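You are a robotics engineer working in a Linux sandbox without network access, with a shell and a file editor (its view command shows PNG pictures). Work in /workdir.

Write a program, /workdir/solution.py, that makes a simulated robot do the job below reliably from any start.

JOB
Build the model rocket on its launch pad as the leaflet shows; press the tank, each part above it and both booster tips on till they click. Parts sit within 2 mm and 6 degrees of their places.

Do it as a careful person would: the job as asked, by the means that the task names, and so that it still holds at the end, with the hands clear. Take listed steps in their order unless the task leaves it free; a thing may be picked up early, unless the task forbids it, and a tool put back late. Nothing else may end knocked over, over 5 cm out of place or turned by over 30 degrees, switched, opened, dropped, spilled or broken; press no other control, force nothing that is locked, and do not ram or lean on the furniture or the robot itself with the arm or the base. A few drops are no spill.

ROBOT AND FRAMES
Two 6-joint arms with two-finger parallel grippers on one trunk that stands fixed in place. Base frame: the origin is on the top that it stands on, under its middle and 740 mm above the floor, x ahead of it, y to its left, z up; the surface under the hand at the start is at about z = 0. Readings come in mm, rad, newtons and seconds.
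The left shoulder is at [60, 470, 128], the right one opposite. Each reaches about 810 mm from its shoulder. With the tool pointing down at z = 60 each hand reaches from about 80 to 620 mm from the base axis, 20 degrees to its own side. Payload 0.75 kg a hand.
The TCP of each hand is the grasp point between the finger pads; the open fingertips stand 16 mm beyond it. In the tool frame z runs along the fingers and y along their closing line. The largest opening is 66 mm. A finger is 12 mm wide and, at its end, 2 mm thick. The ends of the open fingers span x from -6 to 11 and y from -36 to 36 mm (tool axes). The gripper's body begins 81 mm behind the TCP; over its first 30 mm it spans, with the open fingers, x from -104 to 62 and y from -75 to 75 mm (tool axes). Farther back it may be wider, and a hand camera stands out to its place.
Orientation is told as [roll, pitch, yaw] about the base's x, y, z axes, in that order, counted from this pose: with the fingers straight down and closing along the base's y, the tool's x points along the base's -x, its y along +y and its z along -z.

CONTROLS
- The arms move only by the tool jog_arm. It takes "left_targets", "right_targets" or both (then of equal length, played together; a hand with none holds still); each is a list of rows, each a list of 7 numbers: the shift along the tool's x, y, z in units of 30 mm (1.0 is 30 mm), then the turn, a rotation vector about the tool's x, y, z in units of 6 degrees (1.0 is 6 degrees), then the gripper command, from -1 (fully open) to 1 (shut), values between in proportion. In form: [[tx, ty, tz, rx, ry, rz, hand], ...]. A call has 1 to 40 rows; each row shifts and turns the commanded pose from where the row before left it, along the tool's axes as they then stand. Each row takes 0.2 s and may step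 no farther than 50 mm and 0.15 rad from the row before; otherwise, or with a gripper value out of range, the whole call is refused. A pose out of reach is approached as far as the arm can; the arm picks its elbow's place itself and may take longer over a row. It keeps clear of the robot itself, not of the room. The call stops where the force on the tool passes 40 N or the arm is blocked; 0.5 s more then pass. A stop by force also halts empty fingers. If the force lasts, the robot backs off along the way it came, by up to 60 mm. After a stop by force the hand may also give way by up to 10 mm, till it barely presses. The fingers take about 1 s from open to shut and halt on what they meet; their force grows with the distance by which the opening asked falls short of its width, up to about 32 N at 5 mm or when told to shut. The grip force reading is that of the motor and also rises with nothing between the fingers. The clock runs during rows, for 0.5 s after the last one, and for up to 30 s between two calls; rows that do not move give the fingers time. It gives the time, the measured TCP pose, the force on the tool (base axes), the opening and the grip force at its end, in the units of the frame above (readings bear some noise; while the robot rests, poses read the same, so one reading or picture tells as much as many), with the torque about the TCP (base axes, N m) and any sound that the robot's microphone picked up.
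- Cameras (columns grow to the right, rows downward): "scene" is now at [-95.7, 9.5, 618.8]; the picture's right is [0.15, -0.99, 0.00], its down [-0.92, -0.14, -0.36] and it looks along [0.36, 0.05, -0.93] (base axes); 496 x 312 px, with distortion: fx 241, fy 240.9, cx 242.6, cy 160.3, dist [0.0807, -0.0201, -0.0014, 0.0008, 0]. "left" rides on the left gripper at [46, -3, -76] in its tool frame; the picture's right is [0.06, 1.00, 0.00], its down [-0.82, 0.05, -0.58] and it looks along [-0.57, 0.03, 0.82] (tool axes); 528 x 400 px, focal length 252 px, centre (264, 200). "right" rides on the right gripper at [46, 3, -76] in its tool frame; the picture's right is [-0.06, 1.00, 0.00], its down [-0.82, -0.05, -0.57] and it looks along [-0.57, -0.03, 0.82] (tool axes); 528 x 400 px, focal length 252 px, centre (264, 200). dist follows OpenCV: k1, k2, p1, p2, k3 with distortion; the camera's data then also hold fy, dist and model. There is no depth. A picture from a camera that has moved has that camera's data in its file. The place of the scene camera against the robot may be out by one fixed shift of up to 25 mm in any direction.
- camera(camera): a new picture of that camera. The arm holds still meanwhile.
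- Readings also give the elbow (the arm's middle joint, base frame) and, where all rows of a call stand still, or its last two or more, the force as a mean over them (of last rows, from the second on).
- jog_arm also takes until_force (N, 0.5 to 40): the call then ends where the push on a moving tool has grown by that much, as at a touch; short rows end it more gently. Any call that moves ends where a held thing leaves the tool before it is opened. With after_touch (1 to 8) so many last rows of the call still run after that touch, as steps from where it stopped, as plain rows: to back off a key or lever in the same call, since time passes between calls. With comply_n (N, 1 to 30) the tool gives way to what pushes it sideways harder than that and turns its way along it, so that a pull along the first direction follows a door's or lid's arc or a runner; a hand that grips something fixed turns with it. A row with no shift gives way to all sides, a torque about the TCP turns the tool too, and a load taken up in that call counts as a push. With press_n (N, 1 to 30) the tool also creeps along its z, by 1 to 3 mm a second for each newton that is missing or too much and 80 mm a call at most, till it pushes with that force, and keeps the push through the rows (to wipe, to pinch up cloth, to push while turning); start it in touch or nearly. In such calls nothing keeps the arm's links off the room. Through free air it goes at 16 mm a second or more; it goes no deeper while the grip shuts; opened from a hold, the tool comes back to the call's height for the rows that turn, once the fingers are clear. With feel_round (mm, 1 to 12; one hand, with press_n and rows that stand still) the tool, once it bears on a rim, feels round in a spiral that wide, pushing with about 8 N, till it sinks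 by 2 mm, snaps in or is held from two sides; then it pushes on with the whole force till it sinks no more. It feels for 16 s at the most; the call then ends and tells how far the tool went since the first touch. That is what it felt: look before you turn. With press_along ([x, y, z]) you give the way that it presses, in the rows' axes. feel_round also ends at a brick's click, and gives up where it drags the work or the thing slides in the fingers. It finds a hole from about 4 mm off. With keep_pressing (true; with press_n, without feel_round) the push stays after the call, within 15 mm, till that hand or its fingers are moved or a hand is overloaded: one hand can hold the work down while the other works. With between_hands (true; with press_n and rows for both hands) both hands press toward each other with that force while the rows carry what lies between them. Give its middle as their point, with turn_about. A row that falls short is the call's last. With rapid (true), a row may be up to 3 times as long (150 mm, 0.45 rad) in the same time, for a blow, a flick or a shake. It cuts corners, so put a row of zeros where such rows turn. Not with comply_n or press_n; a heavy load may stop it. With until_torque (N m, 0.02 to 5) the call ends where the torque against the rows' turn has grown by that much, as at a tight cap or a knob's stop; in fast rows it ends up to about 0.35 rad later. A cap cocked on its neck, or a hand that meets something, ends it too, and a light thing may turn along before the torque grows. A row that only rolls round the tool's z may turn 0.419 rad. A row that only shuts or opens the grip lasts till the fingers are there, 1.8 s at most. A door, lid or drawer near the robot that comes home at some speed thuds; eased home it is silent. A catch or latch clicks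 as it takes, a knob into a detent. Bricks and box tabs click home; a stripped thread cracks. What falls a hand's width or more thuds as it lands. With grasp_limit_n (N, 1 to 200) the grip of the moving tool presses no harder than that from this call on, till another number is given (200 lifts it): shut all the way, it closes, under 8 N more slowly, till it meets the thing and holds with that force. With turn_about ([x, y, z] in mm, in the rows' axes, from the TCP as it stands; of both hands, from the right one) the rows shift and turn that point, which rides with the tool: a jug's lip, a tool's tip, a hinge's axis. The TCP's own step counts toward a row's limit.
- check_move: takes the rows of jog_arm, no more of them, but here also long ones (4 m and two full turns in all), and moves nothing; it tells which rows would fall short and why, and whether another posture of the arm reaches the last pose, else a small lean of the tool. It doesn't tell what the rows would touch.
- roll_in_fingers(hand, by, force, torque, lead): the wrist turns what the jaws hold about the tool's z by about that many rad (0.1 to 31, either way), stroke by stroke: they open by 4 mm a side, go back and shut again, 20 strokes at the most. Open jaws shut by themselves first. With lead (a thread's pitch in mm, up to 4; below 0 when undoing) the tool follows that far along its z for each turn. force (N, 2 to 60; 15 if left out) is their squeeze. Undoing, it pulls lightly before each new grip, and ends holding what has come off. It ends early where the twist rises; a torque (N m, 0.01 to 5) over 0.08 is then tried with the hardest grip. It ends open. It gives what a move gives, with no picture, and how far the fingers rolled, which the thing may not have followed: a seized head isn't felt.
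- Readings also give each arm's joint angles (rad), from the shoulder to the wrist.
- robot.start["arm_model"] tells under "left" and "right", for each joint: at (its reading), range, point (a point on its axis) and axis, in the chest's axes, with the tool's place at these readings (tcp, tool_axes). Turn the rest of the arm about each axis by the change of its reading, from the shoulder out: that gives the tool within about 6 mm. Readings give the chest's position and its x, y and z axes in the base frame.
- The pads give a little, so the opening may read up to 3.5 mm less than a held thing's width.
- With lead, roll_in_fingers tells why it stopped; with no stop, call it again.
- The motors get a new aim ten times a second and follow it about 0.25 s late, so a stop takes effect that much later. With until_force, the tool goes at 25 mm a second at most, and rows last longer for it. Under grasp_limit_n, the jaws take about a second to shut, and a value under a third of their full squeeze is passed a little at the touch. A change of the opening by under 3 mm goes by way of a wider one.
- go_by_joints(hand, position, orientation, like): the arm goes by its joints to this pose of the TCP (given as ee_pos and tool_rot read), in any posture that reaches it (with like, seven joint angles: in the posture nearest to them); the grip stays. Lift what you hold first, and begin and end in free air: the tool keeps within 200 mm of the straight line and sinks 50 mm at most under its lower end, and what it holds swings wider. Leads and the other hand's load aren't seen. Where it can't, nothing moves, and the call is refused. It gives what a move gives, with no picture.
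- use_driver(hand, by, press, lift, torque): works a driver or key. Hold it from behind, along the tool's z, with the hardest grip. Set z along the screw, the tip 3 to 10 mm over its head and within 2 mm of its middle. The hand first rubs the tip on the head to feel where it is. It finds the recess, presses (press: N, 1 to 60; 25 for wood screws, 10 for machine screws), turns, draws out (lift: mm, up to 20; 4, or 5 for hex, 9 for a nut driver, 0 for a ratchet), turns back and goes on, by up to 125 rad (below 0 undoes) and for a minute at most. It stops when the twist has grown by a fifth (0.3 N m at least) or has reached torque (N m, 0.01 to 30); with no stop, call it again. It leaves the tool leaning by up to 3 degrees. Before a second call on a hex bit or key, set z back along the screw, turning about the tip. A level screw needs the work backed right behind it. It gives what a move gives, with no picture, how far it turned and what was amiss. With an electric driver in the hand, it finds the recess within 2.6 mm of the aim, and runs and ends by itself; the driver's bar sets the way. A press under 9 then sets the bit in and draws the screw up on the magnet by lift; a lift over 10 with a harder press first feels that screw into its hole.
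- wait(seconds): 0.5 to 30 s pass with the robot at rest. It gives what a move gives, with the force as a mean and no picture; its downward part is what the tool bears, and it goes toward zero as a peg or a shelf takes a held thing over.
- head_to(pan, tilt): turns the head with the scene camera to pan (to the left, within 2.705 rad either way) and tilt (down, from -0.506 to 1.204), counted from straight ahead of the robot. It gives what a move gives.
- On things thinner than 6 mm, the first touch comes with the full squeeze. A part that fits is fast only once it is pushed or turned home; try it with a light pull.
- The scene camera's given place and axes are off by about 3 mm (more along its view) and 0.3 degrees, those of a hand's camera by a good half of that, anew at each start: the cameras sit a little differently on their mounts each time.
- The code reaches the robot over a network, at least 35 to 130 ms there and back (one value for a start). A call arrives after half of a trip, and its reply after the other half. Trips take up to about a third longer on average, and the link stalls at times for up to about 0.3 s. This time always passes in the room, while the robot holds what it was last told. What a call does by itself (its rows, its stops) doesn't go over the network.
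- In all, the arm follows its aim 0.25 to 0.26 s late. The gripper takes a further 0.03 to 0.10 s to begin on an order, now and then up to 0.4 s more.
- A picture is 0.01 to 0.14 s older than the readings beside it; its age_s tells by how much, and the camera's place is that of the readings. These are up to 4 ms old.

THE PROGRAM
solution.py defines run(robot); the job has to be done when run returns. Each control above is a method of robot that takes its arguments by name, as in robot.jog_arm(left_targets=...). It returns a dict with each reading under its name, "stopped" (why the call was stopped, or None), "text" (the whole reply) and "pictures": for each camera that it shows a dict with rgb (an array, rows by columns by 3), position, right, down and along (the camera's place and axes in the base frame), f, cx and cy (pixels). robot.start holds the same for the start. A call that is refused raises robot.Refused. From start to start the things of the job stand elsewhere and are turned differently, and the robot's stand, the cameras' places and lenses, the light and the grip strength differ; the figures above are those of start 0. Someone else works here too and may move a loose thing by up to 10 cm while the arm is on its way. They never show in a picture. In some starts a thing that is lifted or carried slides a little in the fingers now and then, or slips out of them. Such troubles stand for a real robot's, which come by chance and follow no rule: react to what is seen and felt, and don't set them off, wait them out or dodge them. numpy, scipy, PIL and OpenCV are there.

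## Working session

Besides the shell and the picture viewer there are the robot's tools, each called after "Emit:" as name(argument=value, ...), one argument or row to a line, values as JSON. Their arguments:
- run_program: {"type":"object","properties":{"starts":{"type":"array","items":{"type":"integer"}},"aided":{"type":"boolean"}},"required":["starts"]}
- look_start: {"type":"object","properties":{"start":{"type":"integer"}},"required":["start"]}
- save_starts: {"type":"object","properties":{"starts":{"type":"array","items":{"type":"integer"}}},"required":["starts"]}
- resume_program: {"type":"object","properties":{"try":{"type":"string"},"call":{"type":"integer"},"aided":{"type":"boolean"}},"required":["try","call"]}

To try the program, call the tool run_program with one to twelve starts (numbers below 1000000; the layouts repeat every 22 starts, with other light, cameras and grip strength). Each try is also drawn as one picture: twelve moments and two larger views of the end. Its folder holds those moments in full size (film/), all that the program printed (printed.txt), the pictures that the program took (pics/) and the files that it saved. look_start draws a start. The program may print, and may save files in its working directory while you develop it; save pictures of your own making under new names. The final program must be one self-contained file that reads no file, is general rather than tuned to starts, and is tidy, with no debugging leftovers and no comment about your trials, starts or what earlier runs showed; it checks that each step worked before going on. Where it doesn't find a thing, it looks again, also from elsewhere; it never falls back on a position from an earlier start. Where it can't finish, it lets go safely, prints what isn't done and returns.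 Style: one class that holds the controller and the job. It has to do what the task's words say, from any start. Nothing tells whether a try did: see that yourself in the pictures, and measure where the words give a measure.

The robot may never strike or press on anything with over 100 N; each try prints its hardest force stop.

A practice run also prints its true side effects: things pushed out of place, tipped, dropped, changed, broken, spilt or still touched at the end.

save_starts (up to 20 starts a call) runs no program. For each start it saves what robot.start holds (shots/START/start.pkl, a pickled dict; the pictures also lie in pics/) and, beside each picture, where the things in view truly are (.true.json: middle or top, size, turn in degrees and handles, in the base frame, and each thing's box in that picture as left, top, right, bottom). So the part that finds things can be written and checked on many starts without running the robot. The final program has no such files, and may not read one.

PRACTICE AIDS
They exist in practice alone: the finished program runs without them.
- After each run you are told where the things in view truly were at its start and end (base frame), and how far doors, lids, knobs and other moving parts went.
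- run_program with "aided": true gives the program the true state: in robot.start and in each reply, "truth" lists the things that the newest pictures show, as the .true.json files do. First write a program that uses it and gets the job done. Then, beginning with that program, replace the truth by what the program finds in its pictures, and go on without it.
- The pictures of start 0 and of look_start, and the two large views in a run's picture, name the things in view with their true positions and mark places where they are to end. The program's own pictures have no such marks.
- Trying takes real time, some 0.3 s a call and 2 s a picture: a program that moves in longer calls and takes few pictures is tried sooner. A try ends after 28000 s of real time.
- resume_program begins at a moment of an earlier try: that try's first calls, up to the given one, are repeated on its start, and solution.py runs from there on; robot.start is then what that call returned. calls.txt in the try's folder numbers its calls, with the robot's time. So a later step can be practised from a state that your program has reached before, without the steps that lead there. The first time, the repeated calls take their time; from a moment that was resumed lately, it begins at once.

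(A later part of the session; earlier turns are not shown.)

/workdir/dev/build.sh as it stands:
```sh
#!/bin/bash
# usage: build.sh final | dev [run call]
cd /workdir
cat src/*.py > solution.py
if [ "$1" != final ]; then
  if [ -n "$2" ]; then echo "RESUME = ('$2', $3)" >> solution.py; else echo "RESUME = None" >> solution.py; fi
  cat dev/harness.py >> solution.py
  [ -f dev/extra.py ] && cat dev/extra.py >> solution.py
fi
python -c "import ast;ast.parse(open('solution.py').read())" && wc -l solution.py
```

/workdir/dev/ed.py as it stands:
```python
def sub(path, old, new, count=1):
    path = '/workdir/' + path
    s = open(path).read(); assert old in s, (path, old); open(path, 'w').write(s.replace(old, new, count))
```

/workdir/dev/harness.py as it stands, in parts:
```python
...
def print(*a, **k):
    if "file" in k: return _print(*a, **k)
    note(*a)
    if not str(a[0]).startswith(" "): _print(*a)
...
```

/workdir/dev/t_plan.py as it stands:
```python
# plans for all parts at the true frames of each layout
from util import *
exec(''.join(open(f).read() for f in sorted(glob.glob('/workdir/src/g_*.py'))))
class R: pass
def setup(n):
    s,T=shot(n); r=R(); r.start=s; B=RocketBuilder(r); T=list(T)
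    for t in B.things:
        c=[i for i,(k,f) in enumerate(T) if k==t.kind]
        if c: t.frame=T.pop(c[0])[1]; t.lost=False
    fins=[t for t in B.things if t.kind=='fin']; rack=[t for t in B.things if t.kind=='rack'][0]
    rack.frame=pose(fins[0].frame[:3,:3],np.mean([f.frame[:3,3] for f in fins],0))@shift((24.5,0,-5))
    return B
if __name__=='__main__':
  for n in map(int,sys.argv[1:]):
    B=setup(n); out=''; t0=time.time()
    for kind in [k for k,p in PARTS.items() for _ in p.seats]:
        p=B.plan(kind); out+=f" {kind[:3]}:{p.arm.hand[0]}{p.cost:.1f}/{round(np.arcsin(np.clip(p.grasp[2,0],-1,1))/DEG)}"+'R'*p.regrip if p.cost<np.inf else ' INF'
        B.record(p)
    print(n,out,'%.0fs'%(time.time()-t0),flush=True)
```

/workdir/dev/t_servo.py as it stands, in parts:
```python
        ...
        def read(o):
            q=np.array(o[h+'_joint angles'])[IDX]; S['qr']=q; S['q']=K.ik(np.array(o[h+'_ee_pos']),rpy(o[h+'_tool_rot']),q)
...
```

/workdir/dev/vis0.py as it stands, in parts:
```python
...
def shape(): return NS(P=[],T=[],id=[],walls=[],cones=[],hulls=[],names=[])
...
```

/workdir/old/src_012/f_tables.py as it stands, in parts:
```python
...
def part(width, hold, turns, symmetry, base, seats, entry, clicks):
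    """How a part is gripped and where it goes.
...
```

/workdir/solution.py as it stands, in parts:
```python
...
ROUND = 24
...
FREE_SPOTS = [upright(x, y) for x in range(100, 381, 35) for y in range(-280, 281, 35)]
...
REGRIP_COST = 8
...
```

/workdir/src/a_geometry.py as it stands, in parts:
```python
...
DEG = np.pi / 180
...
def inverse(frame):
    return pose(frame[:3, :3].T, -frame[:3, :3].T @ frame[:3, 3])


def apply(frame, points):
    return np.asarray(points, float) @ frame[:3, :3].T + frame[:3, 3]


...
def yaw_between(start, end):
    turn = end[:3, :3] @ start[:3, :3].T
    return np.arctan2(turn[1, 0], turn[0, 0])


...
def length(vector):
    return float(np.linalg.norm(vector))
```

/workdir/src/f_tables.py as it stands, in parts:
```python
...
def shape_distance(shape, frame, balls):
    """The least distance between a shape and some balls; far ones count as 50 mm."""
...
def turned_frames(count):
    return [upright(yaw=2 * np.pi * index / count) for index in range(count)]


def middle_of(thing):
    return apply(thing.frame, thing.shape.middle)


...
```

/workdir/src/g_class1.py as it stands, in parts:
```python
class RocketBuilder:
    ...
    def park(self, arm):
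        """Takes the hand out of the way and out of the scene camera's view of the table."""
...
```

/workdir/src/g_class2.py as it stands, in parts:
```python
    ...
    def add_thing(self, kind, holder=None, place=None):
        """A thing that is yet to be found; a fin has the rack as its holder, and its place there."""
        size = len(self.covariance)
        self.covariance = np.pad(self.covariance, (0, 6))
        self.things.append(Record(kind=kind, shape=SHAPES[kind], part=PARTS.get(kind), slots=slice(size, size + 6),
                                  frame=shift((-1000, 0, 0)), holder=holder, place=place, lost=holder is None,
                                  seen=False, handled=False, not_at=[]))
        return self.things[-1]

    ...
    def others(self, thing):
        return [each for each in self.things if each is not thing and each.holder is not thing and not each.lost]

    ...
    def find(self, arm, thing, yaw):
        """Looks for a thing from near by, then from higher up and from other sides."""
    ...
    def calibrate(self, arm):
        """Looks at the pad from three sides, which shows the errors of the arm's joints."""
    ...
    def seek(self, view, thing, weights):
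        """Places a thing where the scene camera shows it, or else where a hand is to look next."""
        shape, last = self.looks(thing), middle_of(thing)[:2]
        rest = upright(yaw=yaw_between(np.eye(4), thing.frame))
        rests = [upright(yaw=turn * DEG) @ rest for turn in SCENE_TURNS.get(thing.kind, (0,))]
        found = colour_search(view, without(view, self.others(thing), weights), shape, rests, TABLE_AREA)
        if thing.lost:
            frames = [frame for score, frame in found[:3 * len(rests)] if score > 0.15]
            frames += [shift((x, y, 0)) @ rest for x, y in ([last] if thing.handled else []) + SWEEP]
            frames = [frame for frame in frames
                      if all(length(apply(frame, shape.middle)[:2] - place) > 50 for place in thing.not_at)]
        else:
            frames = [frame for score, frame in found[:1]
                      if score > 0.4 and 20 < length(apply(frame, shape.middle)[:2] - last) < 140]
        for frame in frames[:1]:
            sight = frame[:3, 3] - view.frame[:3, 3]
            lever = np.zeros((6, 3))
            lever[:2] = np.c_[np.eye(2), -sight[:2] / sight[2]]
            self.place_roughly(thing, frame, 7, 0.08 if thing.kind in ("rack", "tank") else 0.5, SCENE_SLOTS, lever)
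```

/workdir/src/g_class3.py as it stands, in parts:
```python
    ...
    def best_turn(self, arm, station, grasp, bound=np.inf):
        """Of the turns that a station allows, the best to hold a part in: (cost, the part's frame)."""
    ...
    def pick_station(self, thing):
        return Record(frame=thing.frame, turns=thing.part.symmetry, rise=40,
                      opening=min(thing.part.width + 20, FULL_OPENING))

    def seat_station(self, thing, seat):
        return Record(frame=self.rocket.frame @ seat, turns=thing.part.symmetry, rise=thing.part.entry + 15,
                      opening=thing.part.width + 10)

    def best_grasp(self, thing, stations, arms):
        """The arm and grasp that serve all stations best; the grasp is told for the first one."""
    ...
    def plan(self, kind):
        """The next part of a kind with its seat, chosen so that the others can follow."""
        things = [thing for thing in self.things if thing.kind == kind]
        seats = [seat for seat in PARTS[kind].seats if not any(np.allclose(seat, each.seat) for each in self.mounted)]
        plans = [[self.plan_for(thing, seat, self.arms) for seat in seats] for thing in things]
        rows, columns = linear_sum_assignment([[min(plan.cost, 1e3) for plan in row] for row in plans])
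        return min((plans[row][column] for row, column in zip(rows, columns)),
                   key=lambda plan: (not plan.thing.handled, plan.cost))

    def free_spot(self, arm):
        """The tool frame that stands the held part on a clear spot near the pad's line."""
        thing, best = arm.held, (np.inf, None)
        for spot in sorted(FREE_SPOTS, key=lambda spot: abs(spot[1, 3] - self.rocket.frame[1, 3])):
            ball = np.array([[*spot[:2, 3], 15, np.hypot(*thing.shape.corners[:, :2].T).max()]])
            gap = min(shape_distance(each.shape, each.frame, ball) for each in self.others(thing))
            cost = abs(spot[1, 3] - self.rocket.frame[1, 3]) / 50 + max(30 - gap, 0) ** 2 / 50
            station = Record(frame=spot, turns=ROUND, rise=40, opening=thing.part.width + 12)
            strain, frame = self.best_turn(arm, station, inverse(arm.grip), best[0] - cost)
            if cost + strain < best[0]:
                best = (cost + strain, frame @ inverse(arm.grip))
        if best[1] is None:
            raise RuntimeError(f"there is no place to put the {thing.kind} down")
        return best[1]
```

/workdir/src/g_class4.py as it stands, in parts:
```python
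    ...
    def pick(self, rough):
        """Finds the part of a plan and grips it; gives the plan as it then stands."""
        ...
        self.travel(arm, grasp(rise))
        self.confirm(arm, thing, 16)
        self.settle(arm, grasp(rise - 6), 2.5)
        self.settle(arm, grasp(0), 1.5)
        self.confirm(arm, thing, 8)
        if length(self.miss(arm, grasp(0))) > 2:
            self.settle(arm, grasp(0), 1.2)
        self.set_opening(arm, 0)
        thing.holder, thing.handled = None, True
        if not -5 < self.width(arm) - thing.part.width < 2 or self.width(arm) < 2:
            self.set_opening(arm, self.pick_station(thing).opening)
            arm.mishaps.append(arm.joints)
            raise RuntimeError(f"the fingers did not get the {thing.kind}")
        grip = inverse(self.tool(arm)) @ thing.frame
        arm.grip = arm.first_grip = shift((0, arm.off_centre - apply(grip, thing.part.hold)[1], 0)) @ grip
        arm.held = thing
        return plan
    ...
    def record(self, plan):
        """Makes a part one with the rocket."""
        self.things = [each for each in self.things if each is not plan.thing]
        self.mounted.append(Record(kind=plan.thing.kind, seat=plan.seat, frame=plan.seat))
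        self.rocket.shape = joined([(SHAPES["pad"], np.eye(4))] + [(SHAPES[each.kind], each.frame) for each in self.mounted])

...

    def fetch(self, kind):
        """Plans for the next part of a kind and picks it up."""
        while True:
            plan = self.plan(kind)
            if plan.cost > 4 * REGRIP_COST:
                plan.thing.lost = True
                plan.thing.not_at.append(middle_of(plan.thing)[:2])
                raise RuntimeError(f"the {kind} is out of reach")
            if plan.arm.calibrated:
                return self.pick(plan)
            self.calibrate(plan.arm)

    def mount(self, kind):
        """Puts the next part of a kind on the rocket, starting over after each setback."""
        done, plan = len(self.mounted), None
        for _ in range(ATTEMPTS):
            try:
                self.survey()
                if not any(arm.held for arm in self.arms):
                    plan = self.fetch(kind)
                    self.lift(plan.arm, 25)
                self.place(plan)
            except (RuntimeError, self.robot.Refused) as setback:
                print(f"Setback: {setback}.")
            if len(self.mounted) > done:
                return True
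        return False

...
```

```bash
cd /workdir/dev; python - <<'E'
from ed import sub
s=open('/workdir/src/g_class3.py').read()
a=s.index('    def free_spot')
s=s[:a]+'''    def free_spot(self, arm):
        """The tool frame that stands the held part on a clear spot, turned to suit the next grip."""
        thing, best = arm.held, (np.inf, None)
        wanted = self.best_grasp(thing, [self.seat_station(thing, thing.seat)], self.arms)
        for spot, turned in product(FREE_SPOTS, turned_frames(ROUND)[:ROUND // thing.part.symmetry]):
            station = self.pick_station(thing)
            station.frame, cost = spot @ turned, length((spot - self.rocket.frame)[:2, 3]) / 150
            strain, frame = self.best_turn(arm, station, inverse(arm.grip), best[0] - cost)
            cost += strain
            if wanted.cost < np.inf:
                cost += self.best_turn(wanted.arm, station, wanted.grasp, best[0] - cost)[0]
            if cost < best[0]:
                balls = np.pad(apply(frame, thing.shape.corners), ((0, 0), (0, 1)))
                cost += max(30 - min(shape_distance(each.shape, each.frame, balls) for each in self.others(thing)), 0) ** 2 / 50
            if cost < best[0]:
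                best = (cost, frame @ inverse(arm.grip))
        if best[1] is None:
            raise RuntimeError(f"there is no place to put the {thing.kind} down")
        return best[1]
'''
open('/workdir/src/g_class3.py','w').write(s)
sub('src/g_class2.py','seen=False, handled=False, not_at=[]','seen=False, seat=None, not_at=[]')
sub('src/g_class2.py','([last] if thing.handled else [])','([] if thing.seat is None else [last])')
sub('src/g_class3.py','(not plan.thing.handled, plan.cost)','(plan.thing.seat is None, plan.cost)')
sub('src/g_class4.py','thing.holder, thing.handled = None, True','thing.holder, thing.seat = None, plan.seat')
s=open('/workdir/src/g_class4.py').read()
a=s.index('    def fetch'); b=s.index('    def mount')
s=s[:a]+'''    def fetch(self, kind):
        """Plans for the next part of a kind and picks it up; a doubtful place is looked at first."""
        plan = self.plan(kind)
        if plan.cost > 2 * REGRIP_COST:
            place = middle_of(plan.thing)
            arm = min(self.arms, key=lambda arm: length(place - arm.shoulder))
            self.find(arm, plan.thing, np.arctan2(*(place - arm.shoulder)[1::-1]))
            self.park(arm)
            plan = self.plan(kind)
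        while plan.cost < np.inf and not plan.arm.calibrated:
            self.calibrate(plan.arm)
            plan = self.plan(kind)
        if plan.cost == np.inf:
            raise RuntimeError(f"the {kind} is out of reach")
        return self.pick(plan)

'''+s[b:]
open('/workdir/src/g_class4.py','w').write(s)
E
cat > t_spot.py <<'E'
from t_plan import *
B=setup(6)
for kind in ['tail','fin','fin','fin']: B.record(B.plan(kind))
for kind in ('fin','tank','tip'):
    p=B.plan(kind); print(p.cost,p.regrip,p.arm.hand)
    p.arm.held=p.thing; p.arm.grip=inverse(p.grasp); p.thing.seat=p.seat
    t=time.time(); T=B.free_spot(p.arm); F=T@p.arm.grip; print(kind,F[:3,3],yaw_between(np.eye(4),F)/DEG,time.time()-t)
    p.thing.frame=F; p.thing.holder=None; p.arm.held=None; p=B.plan(kind); print(p.cost,p.regrip,p.arm.hand); B.record(p)
E
OMP_NUM_THREADS=1 python t_spot.py; OMP_NUM_THREADS=1 python t_plan.py 9 14 4 5 | cut -c1-250
```

```text
8.590581497545271 True left
fin [205.   0.   0.] 2.47889116299288e-16 6.244375944137573
0.5935871196762551 False right
2.1385078095948447 False right
tank [240.   0.   0.] -30.000000000000004 8.95872950553894
1.9799925904321558 False right
0.10809009864239337 False right
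tip [ 240. -175.    0.] 165.0 4.989480972290039
0.0007828656547329511 False right
9  tai:r0.0/0 fin:l0.6/10 fin:l0.7/10 fin:l0.8/0 fin:l1.2/0 tan:r2.0/0 boo:l1.8/-10 boo:l12.3/0 tip:r0.4/0 tip:l0.4/0 ada:r0.3/0 upp:l0.2/-10 nos:r0.6/-10 19s
14  tai:r0.1/0 fin:l0.5/10 fin:l0.8/0 fin:l1.3/0 fin:l4.3/30 tan:r1.9/0 boo:l1.3/0 boo:l1.8/-10 tip:l0.5/0 tip:r0.6/0 ada:r0.4/-10 upp:r0.2/-10 nos:r0.6/-10 11s
4  tai:r0.0/0 fin:l0.4/10 fin:l0.6/10 fin:l0.8/10 fin:l2.5/0 tan:r4.1/0 boo:l0.9/0 boo:l1.1/-10 tip:r0.4/0 tip:l0.4/0 ada:r0.4/-10 upp:r0.2/-10 nos:r0.7/-10 10s
5  tai:r0.1/0 fin:l0.6/10 fin:l0.7/10 fin:l1.8/0 fin:l5.2/-10 tan:r2.6/0 boo:r1.3/-10 boo:l2.2/10 tip:l1.1/-10 tip:l1.7/20 ada:r0.3/0 upp:r0.1/0 nos:r0.5/-10 14s
```

```bash
cd /workdir; rm -f dev/extra.py; dev/build.sh dev; cd dev; OMP_NUM_THREADS=1 timeout 500 python fake.py 6 | tail -5
```

```text
1752 solution.py
Setback: the fin needs another grip to reach its seat.
The rocket is built.
```

Emit:
run_program(
  starts=[36,41,48,50,31,40,39,27,24,29,32,33],
  aided=true,
)

```text
start 36: the program ran to its end; ended at 748 s after 536 calls; force stops 0; side effects: none; picture: runs/017_start36/film.png
truly, at the start (base frame, mm): launch pad middle [223.0, -5.0, 18.0], turned 37.0 degrees; tail section middle [57.0, -130.0, 36.0], turned -163.0 degrees; fin middle [114.0, 337.0, 32.0], turned 0.0 degrees; fin middle [114.0, 291.0, 32.0], turned 0.0 degrees; fin middle [114.0, 245.0, 32.0], turned 0.0 degrees; fin middle [115.0, 199.0, 32.0], turned 0.0 degrees; booster middle [372.0, 410.0, 48.0], turned 146.0 degrees; booster middle [300.0, 454.0, 48.0], turned -74.0 degrees; fuel tank middle [168.0, -182.0, 34.0], turned -15.0 degrees; booster tip middle [70.0, 63.0, 15.0], turned -68.0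 degrees; booster tip middle [-21.0, 229.0, 15.0], turned 17.0 degrees; stage adapter middle [230.0, -290.0, 16.0], turned 118.0 degrees; upper stage middle [428.0, -223.0, 25.0], turned 170.0 degrees; nose cone middle [319.0, -247.0, 24.0], turned 129.0 degrees; leaflet middle [465.0, 132.0, 133.0], turned -82.0 degrees; booster stand middle [244.0, 345.0, 18.0], turned -90.0 degrees
truly, at the end (base frame, mm): launch pad middle [223.0, -5.0, 18.0], turned 37.0 degrees; tail section middle [222.0, -5.0, 52.0], turned -143.0 degrees; fin middle [228.0, 37.0, 49.0], turned 82.0 degrees; fin middle [181.0, 1.0, 49.0], turned 172.0 degrees; fin middle [216.0, -46.0, 49.0], turned -98.0 degrees; booster middle [255.0, 20.0, 78.0], turned -156.0 degrees; booster middle [190.0, -29.0, 78.0], turned -37.0 degrees; fuel tank middle [222.0, -5.0, 110.0], turned 37.0 degrees; booster tip middle [190.0, -29.0, 133.0], turned -103.0 degrees; booster tip middle [255.0, 20.0, 133.0], turned -19.0 degrees; stage adapter middle [222.0, -5.0, 150.0], turned 159.0 degrees; upper stage middle [222.0, -5.0, 181.0], turned -150.0 degrees; nose cone middle [222.0, -5.0, 220.0], turned 166.0 degrees; booster stand middle [244.0, 345.0, 18.0], turned -90.0 degrees; fin rack middle [113.0, 271.0, 8.0], turned -89.0 degrees; leaflet middle [465.0, 132.0, 133.0], turned -82.0 degrees
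The rocket is built.

start 41: the program ran to its end; ended at 695 s after 510 calls; force stops 0; side effects: none; picture: runs/017_start41/film.png
truly, at the start (base frame, mm): launch pad middle [173.0, -17.0, 18.0], turned -81.0 degrees; tail section middle [306.0, -287.0, 36.0], turned -164.0 degrees; fin middle [56.0, 249.0, 32.0], turned -2.0 degrees; fin middle [54.0, 203.0, 32.0], turned -2.0 degrees; fin middle [52.0, 157.0, 32.0], turned -2.0 degrees; fin middle [50.0, 111.0, 32.0], turned -2.0 degrees; booster middle [120.0, 315.0, 48.0], turned 115.0 degrees; booster middle [345.0, 313.0, 48.0], turned -130.0 degrees; fuel tank middle [21.0, -298.0, 34.0], turned -148.0 degrees; booster tip middle [212.0, -235.0, 15.0], turned 143.0 degrees; booster tip middle [305.0, 132.0, 15.0], turned 81.0 degrees; stage adapter middle [314.0, -19.0, 16.0], turned 56.0 degrees; upper stage middle [270.0, -136.0, 25.0], turned -91.0 degrees; nose cone middle [257.0, -416.0, 24.0], turned -134.0 degrees; leaflet middle [485.0, 10.0, 133.0], turned -94.0 degrees; booster stand middle [244.0, 245.0, 18.0], turned -90.0 degrees
truly, at the end (base frame, mm): launch pad middle [173.0, -17.0, 18.0], turned -81.0 degrees; tail section middle [173.0, -17.0, 52.0], turned -81.0 degrees; fin middle [198.0, 17.0, 49.0], turned 54.0 degrees; fin middle [139.0, 8.0, 49.0], turned 144.0 degrees; fin middle [207.0, -42.0, 49.0], turned -36.0 degrees; fin middle [149.0, -51.0, 49.0], turned -126.0 degrees; booster middle [167.0, 23.0, 78.0], turned 95.0 degrees; booster middle [180.0, -57.0, 78.0], turned -174.0 degrees; fuel tank middle [173.0, -17.0, 110.0], turned 99.0 degrees; booster tip middle [180.0, -57.0, 134.0], turned -4.0 degrees; booster tip middle [167.0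, 23.0, 133.0], turned 57.0 degrees; stage adapter middle [173.0, -17.0, 150.0], turned 17.0 degrees; upper stage middle [173.0, -17.0, 181.0], turned -79.0 degrees; nose cone middle [173.0, -17.0, 220.0], turned -95.0 degrees; booster stand middle [244.0, 245.0, 18.0], turned -90.0 degrees; fin rack middle [52.0, 190.0, 8.0], turned -92.0 degrees
The rocket is built.

start 48: the program ran to its end; ended at 758 s after 452 calls; force stops 0; side effects: none; picture: runs/017_start48/film.png
truly, at the start (base frame, mm): launch pad middle [149.0, 23.0, 18.0], turned -94.0 degrees; tail section middle [-41.0, -156.0, 36.0], turned -94.0 degrees; fin middle [41.0, 311.0, 32.0], turned 6.0 degrees; fin middle [46.0, 265.0, 32.0], turned 6.0 degrees; fin middle [51.0, 220.0, 32.0], turned 6.0 degrees; fin middle [56.0, 174.0, 32.0], turned 6.0 degrees; booster middle [244.0, 161.0, 48.0], turned 45.0 degrees; booster middle [300.0, 17.0, 48.0], turned 102.0 degrees; fuel tank middle [-11.0, -332.0, 34.0], turned 147.0 degrees; booster tip middle [302.0, -38.0, 15.0], turned 139.0 degrees; booster tip middle [304.0, 257.0, 15.0], turned -170.0 degrees; stage adapter middle [141.0, -120.0, 16.0], turned -106.0 degrees; upper stage middle [392.0, -252.0, 25.0], turned -53.0 degrees; nose cone middle [106.0, -202.0, 24.0], turned -129.0 degrees; leaflet middle [447.0, 65.0, 133.0], turned -91.0 degrees; booster stand middle [194.0, 295.0, 18.0], turned -90.0 degrees
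truly, at the end (base frame, mm): launch pad middle [149.0, 23.0, 18.0], turned -95.0 degrees; tail section middle [149.0, 23.0, 52.0], turned -95.0 degrees; fin middle [176.0, -9.0, 49.0], turned -50.0 degrees; fin middle [117.0, -4.0, 49.0], turned -140.0 degrees; fin middle [121.0, 55.0, 49.0], turned 131.0 degrees; fin middle [181.0, 51.0, 49.0], turned 40.0 degrees; booster middle [244.0, 161.0, 48.0], turned 45.0 degrees; booster middle [300.0, 17.0, 48.0], turned 102.0 degrees; fuel tank middle [79.0, -142.0, 26.0], turned 11.0 degrees; booster tip middle [302.0, -38.0, 15.0], turned 139.0 degrees; booster tip middle [304.0, 257.0, 15.0], turned -170.0 degrees; stage adapter middle [154.0, -120.0, 16.0], turned -99.0 degrees; upper stage middle [392.0, -252.0, 25.0], turned -53.0 degrees; nose cone middle [106.0, -202.0, 24.0], turned -129.0 degrees; booster stand middle [194.0, 295.0, 18.0], turned -90.0 degrees; fin rack middle [47.0, 252.0, 8.0], turned -83.0 degrees
Setback: the tank is not in the fingers as it was.
Setback: the right arm stopped short.
Setback: the tank is not to be seen.
Setback: the tank is not to be seen.
Setback: the tank is not to be seen.
Setback: the tank is not to be seen.
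Setback: the tank is not to be seen.
Setback: the tank is not to be seen.
Setback: the tank is not to be seen.
Setback: the tank is not to be seen.
Setback: the tank is not to be seen.
Setback: the tank is not to be seen.
Setback: the tank is not to be seen.
Setback: the tank is not to be seen.
Not done: tank, booster, booster, tip, tip, adapter, upper stage, nose.

start 50: the program ran to its end; ended at 824 s after 624 calls; force stops 0; side effects: none; picture: runs/017_start50/film.png
truly, at the start (base frame, mm): launch pad middle [148.0, -90.0, 18.0], turned -98.0 degrees; tail section middle [-81.0, -295.0, 36.0], turned -87.0 degrees; fin middle [65.0, 230.0, 32.0], turned -2.0 degrees; fin middle [63.0, 184.0, 32.0], turned -2.0 degrees; fin middle [62.0, 138.0, 32.0], turned -2.0 degrees; fin middle [60.0, 92.0, 32.0], turned -2.0 degrees; booster middle [280.0, 72.0, 48.0], turned -117.0 degrees; booster middle [377.0, 188.0, 48.0], turned 85.0 degrees; fuel tank middle [-46.0, -162.0, 34.0], turned -63.0 degrees; booster tip middle [299.0, -178.0, 15.0], turned 164.0 degrees; booster tip middle [147.0, 64.0, 15.0], turned -91.0 degrees; stage adapter middle [139.0, -241.0, 16.0], turned -165.0 degrees; upper stage middle [324.0, -423.0, 25.0], turned 177.0 degrees; nose cone middle [245.0, -395.0, 24.0], turned -10.0 degrees; leaflet middle [439.0, -125.0, 133.0], turned -92.0 degrees; booster stand middle [194.0, 195.0, 18.0], turned -90.0 degrees
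truly, at the end (base frame, mm): launch pad middle [148.0, -92.0, 18.0], turned -97.0 degrees; tail section middle [148.0, -92.0, 52.0], turned -97.0 degrees; fin middle [181.0, -66.0, 49.0], turned 38.0 degrees; fin middle [122.0, -58.0, 49.0], turned 128.0 degrees; fin middle [114.0, -117.0, 49.0], turned -142.0 degrees; booster middle [142.0, -132.0, 78.0], turned -95.0 degrees; booster middle [153.0, -52.0, 78.0], turned 40.0 degrees; fuel tank middle [148.0, -92.0, 110.0], turned -97.0 degrees; booster tip middle [153.0, -52.0, 133.0], turned 179.0 degrees; booster tip middle [142.0, -132.0, 133.0], turned -70.0 degrees; stage adapter middle [148.0, -92.0, 150.0], turned -141.0 degrees; upper stage middle [148.0, -92.0, 181.0], turned -104.0 degrees; nose cone middle [148.0, -92.0, 220.0], turned 55.0 degrees; booster stand middle [194.0, 195.0, 18.0], turned -90.0 degrees; leaflet middle [439.0, -125.0, 133.0], turned -92.0 degrees; fin rack middle [61.0, 167.0, 8.0], turned -93.0 degrees
Setback: the right arm stopped short.
Setback: the right arm stopped short.
Setback: the right arm stopped short.
Setback: the right arm stopped short.
Setback: the right arm stopped short.
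Setback: the right arm stopped short.
Setback: the fin needs another grip to reach its seat.
The rocket is built.

start 31: the program ran to its end; ended at 3013 s after 2570 calls; force stops 0; side effects: none; picture: runs/017_start31/film.png
truly, at the start (base frame, mm): launch pad middle [172.0, -17.0, 18.0], turned -92.0 degrees; tail section middle [121.0, -146.0, 36.0], turned -137.0 degrees; fin middle [125.0, 264.0, 32.0], turned 0.0 degrees; fin middle [125.0, 218.0, 32.0], turned 0.0 degrees; fin middle [125.0, 172.0, 32.0], turned 0.0 degrees; fin middle [125.0, 126.0, 32.0], turned 0.0 degrees; booster middle [219.0, 101.0, 48.0], turned 126.0 degrees; booster middle [93.0, 360.0, 48.0], turned 122.0 degrees; fuel tank middle [64.0, -261.0, 34.0], turned 32.0 degrees; booster tip middle [298.0, -38.0, 15.0], turned 48.0 degrees; booster tip middle [42.0, 109.0, 15.0], turned -128.0 degrees; stage adapter middle [243.0, -178.0, 16.0], turned -16.0 degrees; upper stage middle [309.0, 81.0, 25.0], turned 11.0 degrees; nose cone middle [232.0, -390.0, 24.0], turned 95.0 degrees; booster stand middle [244.0, 245.0, 18.0], turned -90.0 degrees; leaflet middle [455.0, 62.0, 133.0], turned -91.0 degrees
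truly, at the end (base frame, mm): launch pad middle [172.0, -17.0, 18.0], turned -92.0 degrees; tail section middle [172.0, -17.0, 52.0], turned -92.0 degrees; fin middle [141.0, -45.0, 49.0], turned -138.0 degrees; fin middle [144.0, 14.0, 49.0], turned 133.0 degrees; booster middle [171.0, -57.0, 78.0], turned 129.0 degrees; booster middle [174.0, 23.0, 78.0], turned 125.0 degrees; fuel tank middle [172.0, -17.0, 110.0], turned -93.0 degrees; booster tip middle [171.0, -57.0, 133.0], turned 15.0 degrees; booster tip middle [174.0, 23.0, 133.0], turned -144.0 degrees; stage adapter middle [335.0, -211.0, 18.0], turned 62.0 degrees; upper stage middle [309.0, 81.0, 25.0], turned 11.0 degrees; nose cone middle [232.0, -390.0, 24.0], turned 95.0 degrees; booster stand middle [244.0, 245.0, 18.0], turned -90.0 degrees; fin rack middle [124.0, 199.0, 8.0], turned -90.0 degrees
Setback: the left arm stopped short.
Setback: the booster does not go on.
Setback: the booster does not go on.
Setback: the booster does not go on.
Setback: the booster does not go on.
Setback: the booster does not go on.
Setback: the booster does not go on.
Setback: the booster does not go on.
Setback: the booster does not go on.
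Setback: the booster does not go on.
Setback: the booster does not go on.
Setback: the booster does not go on.
Setback: the left arm stopped short.
Setback: the adapter is not where it was.
Setback: the right arm stopped short.
Setback: the adapter is not to be seen.
Setback: the adapter is not to be seen.
Setback: the adapter is not to be seen.
Setback: the adapter is not to be seen.
Setback: the adapter is not to be seen.
Setback: the adapter is not to be seen.
Setback: the adapter is not to be seen.
Setback: the adapter is not to be seen.
Setback: the adapter is not to be seen.
Setback: the adapter is not to be seen.
Setback: the adapter is not to be seen.
Setback: the adapter is not to be seen.
Not done: adapter, upper stage, nose.

start 40: the program ran to its end; ended at 663 s after 506 calls; force stops 0; side effects: none; picture: runs/017_start40/film.png
truly, at the start (base frame, mm): launch pad middle [146.0, 1.0, 18.0], turned -89.0 degrees; tail section middle [213.0, -214.0, 36.0], turned -138.0 degrees; fin middle [85.0, 268.0, 32.0], turned 13.0 degrees; fin middle [95.0, 224.0, 32.0], turned 13.0 degrees; fin middle [106.0, 179.0, 32.0], turned 13.0 degrees; fin middle [116.0, 134.0, 32.0], turned 13.0 degrees; booster middle [317.0, 172.0, 48.0], turned 89.0 degrees; booster middle [185.0, 215.0, 48.0], turned 90.0 degrees; fuel tank middle [301.0, 64.0, 34.0], turned 61.0 degrees; booster tip middle [293.0, -153.0, 15.0], turned -118.0 degrees; booster tip middle [348.0, 237.0, 15.0], turned -83.0 degrees; stage adapter middle [47.0, -242.0, 16.0], turned 166.0 degrees; upper stage middle [166.0, -352.0, 25.0], turned 68.0 degrees; nose cone middle [302.0, -264.0, 24.0], turned -113.0 degrees; leaflet middle [500.0, 61.0, 133.0], turned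 -90.0 degrees; booster stand middle [244.0, 245.0, 18.0], turned -90.0 degrees
truly, at the end (base frame, mm): launch pad middle [146.0, 4.0, 18.0], turned -90.0 degrees; tail section middle [146.0, 4.0, 52.0], turned -90.0 degrees; fin middle [116.0, 34.0, 49.0], turned 135.0 degrees; fin middle [175.0, 34.0, 49.0], turned 45.0 degrees; fin middle [116.0, -26.0, 49.0], turned -135.0 degrees; booster middle [146.0, -36.0, 78.0], turned 43.0 degrees; booster middle [145.0, 44.0, 78.0], turned 56.0 degrees; fuel tank middle [146.0, 4.0, 110.0], turned 90.0 degrees; booster tip middle [146.0, -36.0, 133.0], turned -73.0 degrees; booster tip middle [145.0, 44.0, 133.0], turned -129.0 degrees; stage adapter middle [146.0, 4.0, 150.0], turned 121.0 degrees; upper stage middle [146.0, 4.0, 181.0], turned -6.0 degrees; nose cone middle [146.0, 4.0, 220.0], turned -84.0 degrees; booster stand middle [244.0, 245.0, 18.0], turned -90.0 degrees; fin rack middle [98.0, 207.0, 8.0], turned -76.0 degrees
The rocket is built.

start 39: the program ran to its end; ended at 740 s after 527 calls; force stops 0; side effects: none; picture: runs/017_start39/film.png
truly, at the start (base frame, mm): launch pad middle [126.0, -172.0, 18.0], turned 138.0 degrees; tail section middle [218.0, -321.0, 36.0], turned 81.0 degrees; fin middle [101.0, 123.0, 32.0], turned 15.0 degrees; fin middle [113.0, 78.0, 32.0], turned 15.0 degrees; fin middle [125.0, 34.0, 32.0], turned 15.0 degrees; fin middle [136.0, -11.0, 32.0], turned 15.0 degrees; booster middle [328.0, 66.0, 48.0], turned 29.0 degrees; booster middle [236.0, 32.0, 48.0], turned 13.0 degrees; fuel tank middle [224.0, -444.0, 34.0], turned 43.0 degrees; booster tip middle [297.0, -234.0, 15.0], turned 19.0 degrees; booster tip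 middle [397.0, 159.0, 15.0], turned -80.0 degrees; stage adapter middle [335.0, -369.0, 16.0], turned -43.0 degrees; upper stage middle [94.0, -338.0, 25.0], turned 66.0 degrees; nose cone middle [331.0, -153.0, 24.0], turned 90.0 degrees; leaflet middle [495.0, -152.0, 133.0], turned -87.0 degrees; booster stand middle [244.0, 145.0, 18.0], turned -90.0 degrees
truly, at the end (base frame, mm): launch pad middle [126.0, -172.0, 18.0], turned 138.0 degrees; tail section middle [126.0, -172.0, 52.0], turned 138.0 degrees; fin middle [124.0, -130.0, 49.0], turned 93.0 degrees; fin middle [84.0, -175.0, 49.0], turned -177.0 degrees; fin middle [168.0, -170.0, 49.0], turned 3.0 degrees; fin middle [128.0, -214.0, 49.0], turned -87.0 degrees; booster middle [95.0, -146.0, 78.0], turned 36.0 degrees; fuel tank middle [126.0, -172.0, 110.0], turned 138.0 degrees; booster tip middle [156.0, -199.0, 134.0], turned 96.0 degrees; booster tip middle [95.0, -146.0, 133.0], turned -74.0 degrees; stage adapter middle [126.0, -172.0, 150.0], turned 55.0 degrees; upper stage middle [126.0, -172.0, 181.0], turned 67.0 degrees; nose cone middle [126.0, -172.0, 220.0], turned 89.0 degrees; leaflet middle [495.0, -152.0, 133.0], turned -87.0 degrees; booster stand middle [244.0, 145.0, 18.0], turned -90.0 degrees
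Setback: the adapter is not where it was.
The rocket is built.

start 27: the program ran to its end; ended at 785 s after 545 calls; force stops 0; side effects: none; picture: runs/017_start27/film.png
truly, at the start (base frame, mm): launch pad middle [226.0, -30.0, 18.0], turned 27.0 degrees; tail section middle [30.0, -172.0, 36.0], turned -34.0 degrees; fin middle [138.0, 258.0, 32.0], turned -6.0 degrees; fin middle [133.0, 212.0, 32.0], turned -6.0 degrees; fin middle [128.0, 166.0, 32.0], turned -6.0 degrees; fin middle [123.0, 121.0, 32.0], turned -6.0 degrees; booster middle [316.0, 122.0, 48.0], turned -123.0 degrees; booster middle [44.0, 79.0, 48.0], turned 114.0 degrees; fuel tank middle [183.0, -354.0, 34.0], turned 81.0 degrees; booster tip middle [299.0, 346.0, 15.0], turned -35.0 degrees; booster tip middle [160.0, 371.0, 15.0], turned 153.0 degrees; stage adapter middle [341.0, -341.0, 16.0], turned 45.0 degrees; upper stage middle [298.0, -205.0, 25.0], turned 121.0 degrees; nose cone middle [51.0, -263.0, 24.0], turned 176.0 degrees; leaflet middle [483.0, 42.0, 133.0], turned -94.0 degrees; booster stand middle [244.0, 245.0, 18.0], turned -90.0 degrees
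truly, at the end (base frame, mm): launch pad middle [225.0, -32.0, 18.0], turned 27.0 degrees; tail section middle [225.0, -32.0, 52.0], turned -153.0 degrees; fin middle [185.0, -19.0, 49.0], turned 162.0 degrees; fin middle [238.0, 8.0, 49.0], turned 72.0 degrees; fin middle [212.0, -72.0, 49.0], turned -108.0 degrees; booster middle [189.0, -50.0, 78.0], turned -126.0 degrees; fuel tank middle [225.0, -32.0, 110.0], turned 27.0 degrees; booster tip middle [261.0, -14.0, 133.0], turned -143.0 degrees; booster tip middle [189.0, -50.0, 133.0], turned 31.0 degrees; stage adapter middle [225.0, -32.0, 150.0], turned 0.0 degrees; upper stage middle [225.0, -32.0, 181.0], turned 150.0 degrees; nose cone middle [225.0, -32.0, 220.0], turned 143.0 degrees; booster stand middle [244.0, 245.0, 18.0], turned -90.0 degrees; fin rack middle [130.0, 196.0, 8.0], turned -95.0 degrees
Setback: the fin needs another grip to reach its seat.
The rocket is built.

start 24: the program ran to its end; ended at 771 s after 573 calls; force stops 0; side effects: none; picture: runs/017_start24/film.png
truly, at the start (base frame, mm): launch pad middle [174.0, -51.0, 18.0], turned -96.0 degrees; tail section middle [313.0, -161.0, 36.0], turned -151.0 degrees; fin middle [103.0, 220.0, 32.0], turned 1.0 degrees; fin middle [104.0, 174.0, 32.0], turned 1.0 degrees; fin middle [105.0, 128.0, 32.0], turned 1.0 degrees; fin middle [106.0, 82.0, 32.0], turned 1.0 degrees; booster middle [3.0, 189.0, 48.0], turned 84.0 degrees; booster middle [288.0, 99.0, 48.0], turned 73.0 degrees; fuel tank middle [161.0, -220.0, 34.0], turned -65.0 degrees; booster tip middle [176.0, 199.0, 15.0], turned 76.0 degrees; booster tip middle [158.0, 362.0, 15.0], turned -159.0 degrees; stage adapter middle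 [307.0, -244.0, 16.0], turned -173.0 degrees; upper stage middle [313.0, -57.0, 25.0], turned 0.0 degrees; nose cone middle [271.0, -381.0, 24.0], turned 174.0 degrees; booster stand middle [244.0, 245.0, 18.0], turned -90.0 degrees; leaflet middle [469.0, 26.0, 133.0], turned -92.0 degrees
truly, at the end (base frame, mm): launch pad middle [173.0, -53.0, 18.0], turned -96.0 degrees; tail section middle [173.0, -53.0, 52.0], turned -96.0 degrees; fin middle [147.0, -20.0, 49.0], turned 129.0 degrees; fin middle [206.0, -26.0, 49.0], turned 39.0 degrees; fin middle [141.0, -79.0, 49.0], turned -141.0 degrees; booster middle [169.0, -93.0, 78.0], turned 50.0 degrees; booster middle [177.0, -12.0, 78.0], turned 89.0 degrees; fuel tank middle [173.0, -53.0, 110.0], turned -96.0 degrees; booster tip middle [169.0, -93.0, 133.0], turned 71.0 degrees; booster tip middle [177.0, -12.0, 133.0], turned -65.0 degrees; stage adapter middle [173.0, -53.0, 150.0], turned -177.0 degrees; upper stage middle [173.0, -53.0, 181.0], turned 9.0 degrees; nose cone middle [173.0, -53.0, 220.0], turned -150.0 degrees; booster stand middle [244.0, 245.0, 18.0], turned -90.0 degrees; fin rack middle [103.0, 152.0, 8.0], turned -88.0 degrees
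Setback: the fin needs another grip to reach its seat.
The rocket is built.

start 29: the program ran to its end; ended at 859 s after 629 calls; force stops 0; side effects: none; picture: runs/017_start29/film.png
truly, at the start (base frame, mm): launch pad middle [149.0, -10.0, 18.0], turned -86.0 degrees; tail section middle [23.0, -315.0, 36.0], turned -163.0 degrees; fin middle [58.0, 284.0, 32.0], turned -2.0 degrees; fin middle [56.0, 238.0, 32.0], turned -2.0 degrees; fin middle [55.0, 192.0, 32.0], turned -2.0 degrees; fin middle [53.0, 146.0, 32.0], turned -2.0 degrees; booster middle [231.0, 341.0, 48.0], turned -152.0 degrees; booster middle [219.0, 245.0, 53.0], turned 126.0 degrees; fuel tank middle [194.0, -278.0, 34.0], turned 107.0 degrees; booster tip middle [67.0, -139.0, 15.0], turned -162.0 degrees; booster tip middle [279.0, -135.0, 15.0], turned -100.0 degrees; stage adapter middle [154.0, 118.0, 16.0], turned -70.0 degrees; upper stage middle [309.0, 25.0, 25.0], turned 0.0 degrees; nose cone middle [262.0, -382.0, 24.0], turned 46.0 degrees; leaflet middle [476.0, 19.0, 133.0], turned -86.0 degrees; booster stand middle [236.0, 242.0, 18.0], turned -84.0 degrees
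truly, at the end (base frame, mm): launch pad middle [148.0, -10.0, 18.0], turned -86.0 degrees; tail section middle [148.0, -10.0, 52.0], turned 94.0 degrees; fin middle [176.0, 21.0, 49.0], turned 49.0 degrees; fin middle [117.0, 17.0, 49.0], turned 139.0 degrees; fin middle [120.0, -42.0, 49.0], turned -131.0 degrees; booster middle [145.0, 30.0, 78.0], turned 154.0 degrees; booster middle [151.0, -51.0, 78.0], turned 100.0 degrees; fuel tank middle [148.0, -10.0, 110.0], turned 94.0 degrees; booster tip middle [145.0, 30.0, 133.0], turned -159.0 degrees; booster tip middle [151.0, -50.0, 133.0], turned -71.0 degrees; stage adapter middle [148.0, -11.0, 150.0], turned -65.0 degrees; upper stage middle [148.0, -11.0, 181.0], turned -30.0 degrees; nose cone middle [148.0, -11.0, 221.0], turned 65.0 degrees; booster stand middle [236.0, 242.0, 18.0], turned -84.0 degrees; fin rack middle [55.0, 221.0, 8.0], turned -91.0 degrees
Setback: the tip is not where it was.
The rocket is built.

start 32: the program ran to its end; ended at 725 s after 528 calls; force stops 0; side effects: none; picture: runs/017_start32/film.png
truly, at the start (base frame, mm): launch pad middle [150.0, -13.0, 18.0], turned -86.0 degrees; tail section middle [43.0, -265.0, 36.0], turned -85.0 degrees; fin middle [115.0, 253.0, 32.0], turned -22.0 degrees; fin middle [98.0, 210.0, 32.0], turned -22.0 degrees; fin middle [80.0, 168.0, 32.0], turned -22.0 degrees; fin middle [63.0, 125.0, 32.0], turned -22.0 degrees; booster middle [335.0, 221.0, 48.0], turned -172.0 degrees; booster middle [220.0, 134.0, 48.0], turned 81.0 degrees; fuel tank middle [368.0, -415.0, 34.0], turned -58.0 degrees; booster tip middle [268.0, -56.0, 15.0], turned -114.0 degrees; booster tip middle [112.0, 332.0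, 15.0], turned 13.0 degrees; stage adapter middle [286.0, 78.0, 16.0], turned -113.0 degrees; upper stage middle [80.0, -336.0, 25.0], turned 171.0 degrees; nose cone middle [232.0, -262.0, 24.0], turned 174.0 degrees; leaflet middle [480.0, 67.0, 133.0], turned -87.0 degrees; booster stand middle [244.0, 245.0, 18.0], turned -90.0 degrees
truly, at the end (base frame, mm): launch pad middle [150.0, -14.0, 18.0], turned -86.0 degrees; tail section middle [150.0, -14.0, 52.0], turned -86.0 degrees; fin middle [177.0, 18.0, 49.0], turned 49.0 degrees; fin middle [123.0, -46.0, 49.0], turned -131.0 degrees; fin middle [182.0, -41.0, 49.0], turned -41.0 degrees; fin middle [118.0, 14.0, 49.0], turned 139.0 degrees; booster middle [147.0, 27.0, 78.0], turned 118.0 degrees; booster middle [154.0, -54.0, 78.0], turned 65.0 degrees; fuel tank middle [150.0, -14.0, 110.0], turned -86.0 degrees; booster tip middle [154.0, -54.0, 133.0], turned -80.0 degrees; booster tip middle [148.0, 27.0, 133.0], turned 17.0 degrees; stage adapter middle [150.0, -14.0, 150.0], turned 155.0 degrees; upper stage middle [150.0, -14.0, 181.0], turned 75.0 degrees; nose cone middle [150.0, -14.0, 220.0], turned 179.0 degrees; booster stand middle [244.0, 245.0, 18.0], turned -90.0 degrees; fin rack middle [90.0, 197.0, 8.0], turned -112.0 degrees
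The rocket is built.

start 33: the program ran to its end; ended at 695 s after 500 calls; force stops 0; side effects: none; picture: runs/017_start33/film.png
truly, at the start (base frame, mm): launch pad middle [163.0, 22.0, 18.0], turned -106.0 degrees; tail section middle [308.0, -100.0, 36.0], turned 86.0 degrees; fin middle [140.0, 330.0, 32.0], turned 5.0 degrees; fin middle [144.0, 284.0, 32.0], turned 5.0 degrees; fin middle [148.0, 238.0, 32.0], turned 5.0 degrees; fin middle [152.0, 192.0, 32.0], turned 5.0 degrees; booster middle [280.0, 440.0, 48.0], turned -41.0 degrees; booster middle [316.0, 351.0, 48.0], turned 13.0 degrees; fuel tank middle [81.0, -136.0, 34.0], turned 15.0 degrees; booster tip middle [323.0, 149.0, 15.0], turned -36.0 degrees; booster tip middle [52.0, 259.0, 15.0], turned -85.0 degrees; stage adapter middle [313.0, 27.0, 16.0], turned -123.0 degrees; upper stage middle [230.0, -166.0, 25.0], turned -65.0 degrees; nose cone middle [294.0, -188.0, 24.0], turned 2.0 degrees; booster stand middle [244.0, 295.0, 18.0], turned -90.0 degrees; fin rack middle [145.0, 261.0, 8.0], turned -85.0 degrees
truly, at the end (base frame, mm): launch pad middle [162.0, 21.0, 18.0], turned -106.0 degrees; tail section middle [162.0, 21.0, 52.0], turned 74.0 degrees; fin middle [142.0, 58.0, 49.0], turned 118.0 degrees; fin middle [125.0, 1.0, 49.0], turned -151.0 degrees; fin middle [183.0, -16.0, 49.0], turned -61.0 degrees; booster middle [173.0, 59.0, 78.0], turned -147.0 degrees; booster middle [151.0, -17.0, 78.0], turned -73.0 degrees; fuel tank middle [162.0, 21.0, 110.0], turned 74.0 degrees; booster tip middle [174.0, 59.0, 133.0], turned -96.0 degrees; booster tip middle [151.0, -18.0, 133.0], turned -100.0 degrees; stage adapter middle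 [162.0, 21.0, 150.0], turned -128.0 degrees; upper stage middle [162.0, 21.0, 181.0], turned -49.0 degrees; nose cone middle [162.0, 21.0, 220.0], turned 29.0 degrees; booster stand middle [244.0, 295.0, 18.0], turned -90.0 degrees; fin rack middle [144.0, 267.0, 8.0], turned -85.0 degrees
The rocket is built.
```

```bash
cd /workdir/runs; awk '/==== step 5/{f=1} f' 017_start48/trace.txt | cut -c1-230 | head -36
```

```text
[213 t299] ==== step 5 tank cpu 44
[216 t305] plan tank right cost 4.8 at [ -15. -347.    0.] lean 10  0.9s
[219 t312]   locate r tank True [  -2.5 -334.7   -0.     0.    -0.1  147.4] moved 17.8 inn [13.  13.  -0.9  0.4  0.1  3.4] 0.79/352/0.80 best 0.79 0.4s
[223 t316]   locate r tank True [  -2.6 -334.4   -0.1    0.1   -0.1  147.3] moved 0.3 inn [-0.4  0.8  0.1  0.  -0.   0.1] 0.79/333/0.79 best 0.79 0.4s
[224 t317]   settle 2.5 1 [-0.  -0.1  1. ] bias [-0.  0.  3.  1. -1. -0.]
[225 t319]   settle 1.5 1 [ 0.1 -1.   0.5] bias [-0.  7.  0.  1. -2.  0.]
[226 t319]   locate r tank True [  -2.6 -334.4   -0.1    0.1   -0.1  147.3] moved 0.1 inn [-0.3  0.5 -0.1  0.1  0.2 -0. ] 0.79/290/0.80 best 0.79 0.4s
[233 t329]   grip tank False w 50.6 hold [-1.7 -0.9 -0. ] axis [-0.  0.] chg [0. 0. 0.] [0. 0. 0.] 0.24/86/0.89 0.43/122/0.89
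[233 t329]  set_down tank
[240 t360]   settle 2 5 [ 0.   0.8 -0.8] bias [15. 13.  5.  9. -1. -0.]
[245 t365] Setback: the tank is not in the fingers as it was.
[248 t370] plan tank right cost 4.6 at [ 92. -69.   0.] lean 0  1.5s
[251 t380]   locate r tank True [ 92.9 -69.4   0.   -0.    0.    5. ] moved 1.3 inn [ 2.2 -2.1  0.8 -0.5  0.4  4.6] 0.77/334/0.79 best 0.77 0.5s
[255 t384]   locate r tank True [ 93.  -69.5   0.   -0.    0.    5.2] moved 0.2 inn [-0.  -0.2 -0.1  0.1  0.1  0.1] 0.78/286/0.81 best 0.78 0.5s
[258 t388]   settle 2.5 3 [-0.8 -0.4 -1.7] bias [ 2.  5. -1.  3. -0.  1.]
[259 t390]   settle 1.5 1 [-0.2  0.1 -0.3] bias [ 1.  3.  1.  3. -3.  1.]
[260 t390]   locate r tank True [ 93.1 -69.6   0.   -0.    0.    5.1] moved 0.1 inn [ 0.  -0.2 -0.2  0.1  0.2 -0.1] 0.79/276/0.80 best 0.79 0.5s
[266 t396] ! jog_arm stopped in row 9 (right hand): the held thing left the tool; the commanded pose is now the measured one ['stopped in row 9 (right hand): the held thing left the tool; the commanded pose is now the measured one
[267 t397] Setback: the right arm stopped short.
[271 t406]  seek tank lost [ 93. -72.  34.] -> [  72. -126.   34.] yaw 12
[271 t406] plan tank right cost 4.7 at [  72. -126.    0.] lean 0  1.0s
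[274 t415]   locate r tank False [  72. -126.    0.    0.    0.   12.] moved 0.0 inn None 0.31/125/0.91 0.32/138/0.80 0.32/142/0.77 0.36/155/0.66 0.33/154/0.70  1.9s
[277 t419]   locate r tank False [  72. -126.    0.    0.    0.   12.] moved 0.0 inn None 0.33/142/0.85 0.39/177/0.73 0.36/139/0.68 0.41/144/0.73 0.35/173/0.73  2.1s
[280 t425]   locate r tank False [  72. -126.    0.    0.    0.   12.] moved 0.0 inn None 0.38/159/0.89 0.38/169/0.81 0.37/161/0.88 0.40/166/0.88 0.36/155/0.99  1.9s
[283 t432]   locate r tank False [  72. -126.    0.    0.    0.   12.] moved 0.0 inn None 0.37/168/0.92 0.36/172/0.86 0.36/172/0.86 0.37/175/0.91 0.37/177/0.89  1.7s
[283 t432] Setback: the tank is not to be seen.
[286 t439]  seek tank lost [  72. -126.   34.] -> [290.   0.  34.] yaw 12
[286 t439] plan tank left cost 4.9 at [290.   0.   0.] lean 0  0.9s
[289 t445]   locate l tank False [290.   0.   0.   0.   0.  12.] moved 0.0 inn None 0.30/109/0.02 0.24/27/1.00 0.24/30/1.00 0.28/40/1.00 0.31/10/1.00  1.5s
[292 t449]   locate l tank False [290.   0.   0.   0.   0.  12.] moved 0.0 inn None 0.33/122/0.11  1.1s
[295 t454]   locate l tank False [290.   0.   0.   0.   0.  12.] moved 0.0 inn None 0.24/74/0.16 0.25/50/0.83 0.25/51/0.83 0.22/57/0.90 0.23/59/0.91  2.1s
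[298 t462]   locate l tank False [290.   0.   0.   0.   0.  12.] moved 0.0 inn None 0.28/103/0.23 0.33/83/0.97 0.33/84/0.97 0.48/25/1.00 0.47/24/1.00  1.5s
[298 t462] Setback: the tank is not to be seen.
[301 t468]  seek tank lost [290.   0.  34.] -> [90.  0. 34.] yaw 12
[301 t468] plan tank left cost 5.7 at [90.  0.  0.] lean -10  1.3s
[304 t476]   locate l tank False [90.  0.  0.  0.  0. 12.] moved 0.0 inn None 0.32/67/0.57 0.37/104/0.93 0.39/109/0.91 0.37/111/0.90 0.39/96/0.98  1.5s
```

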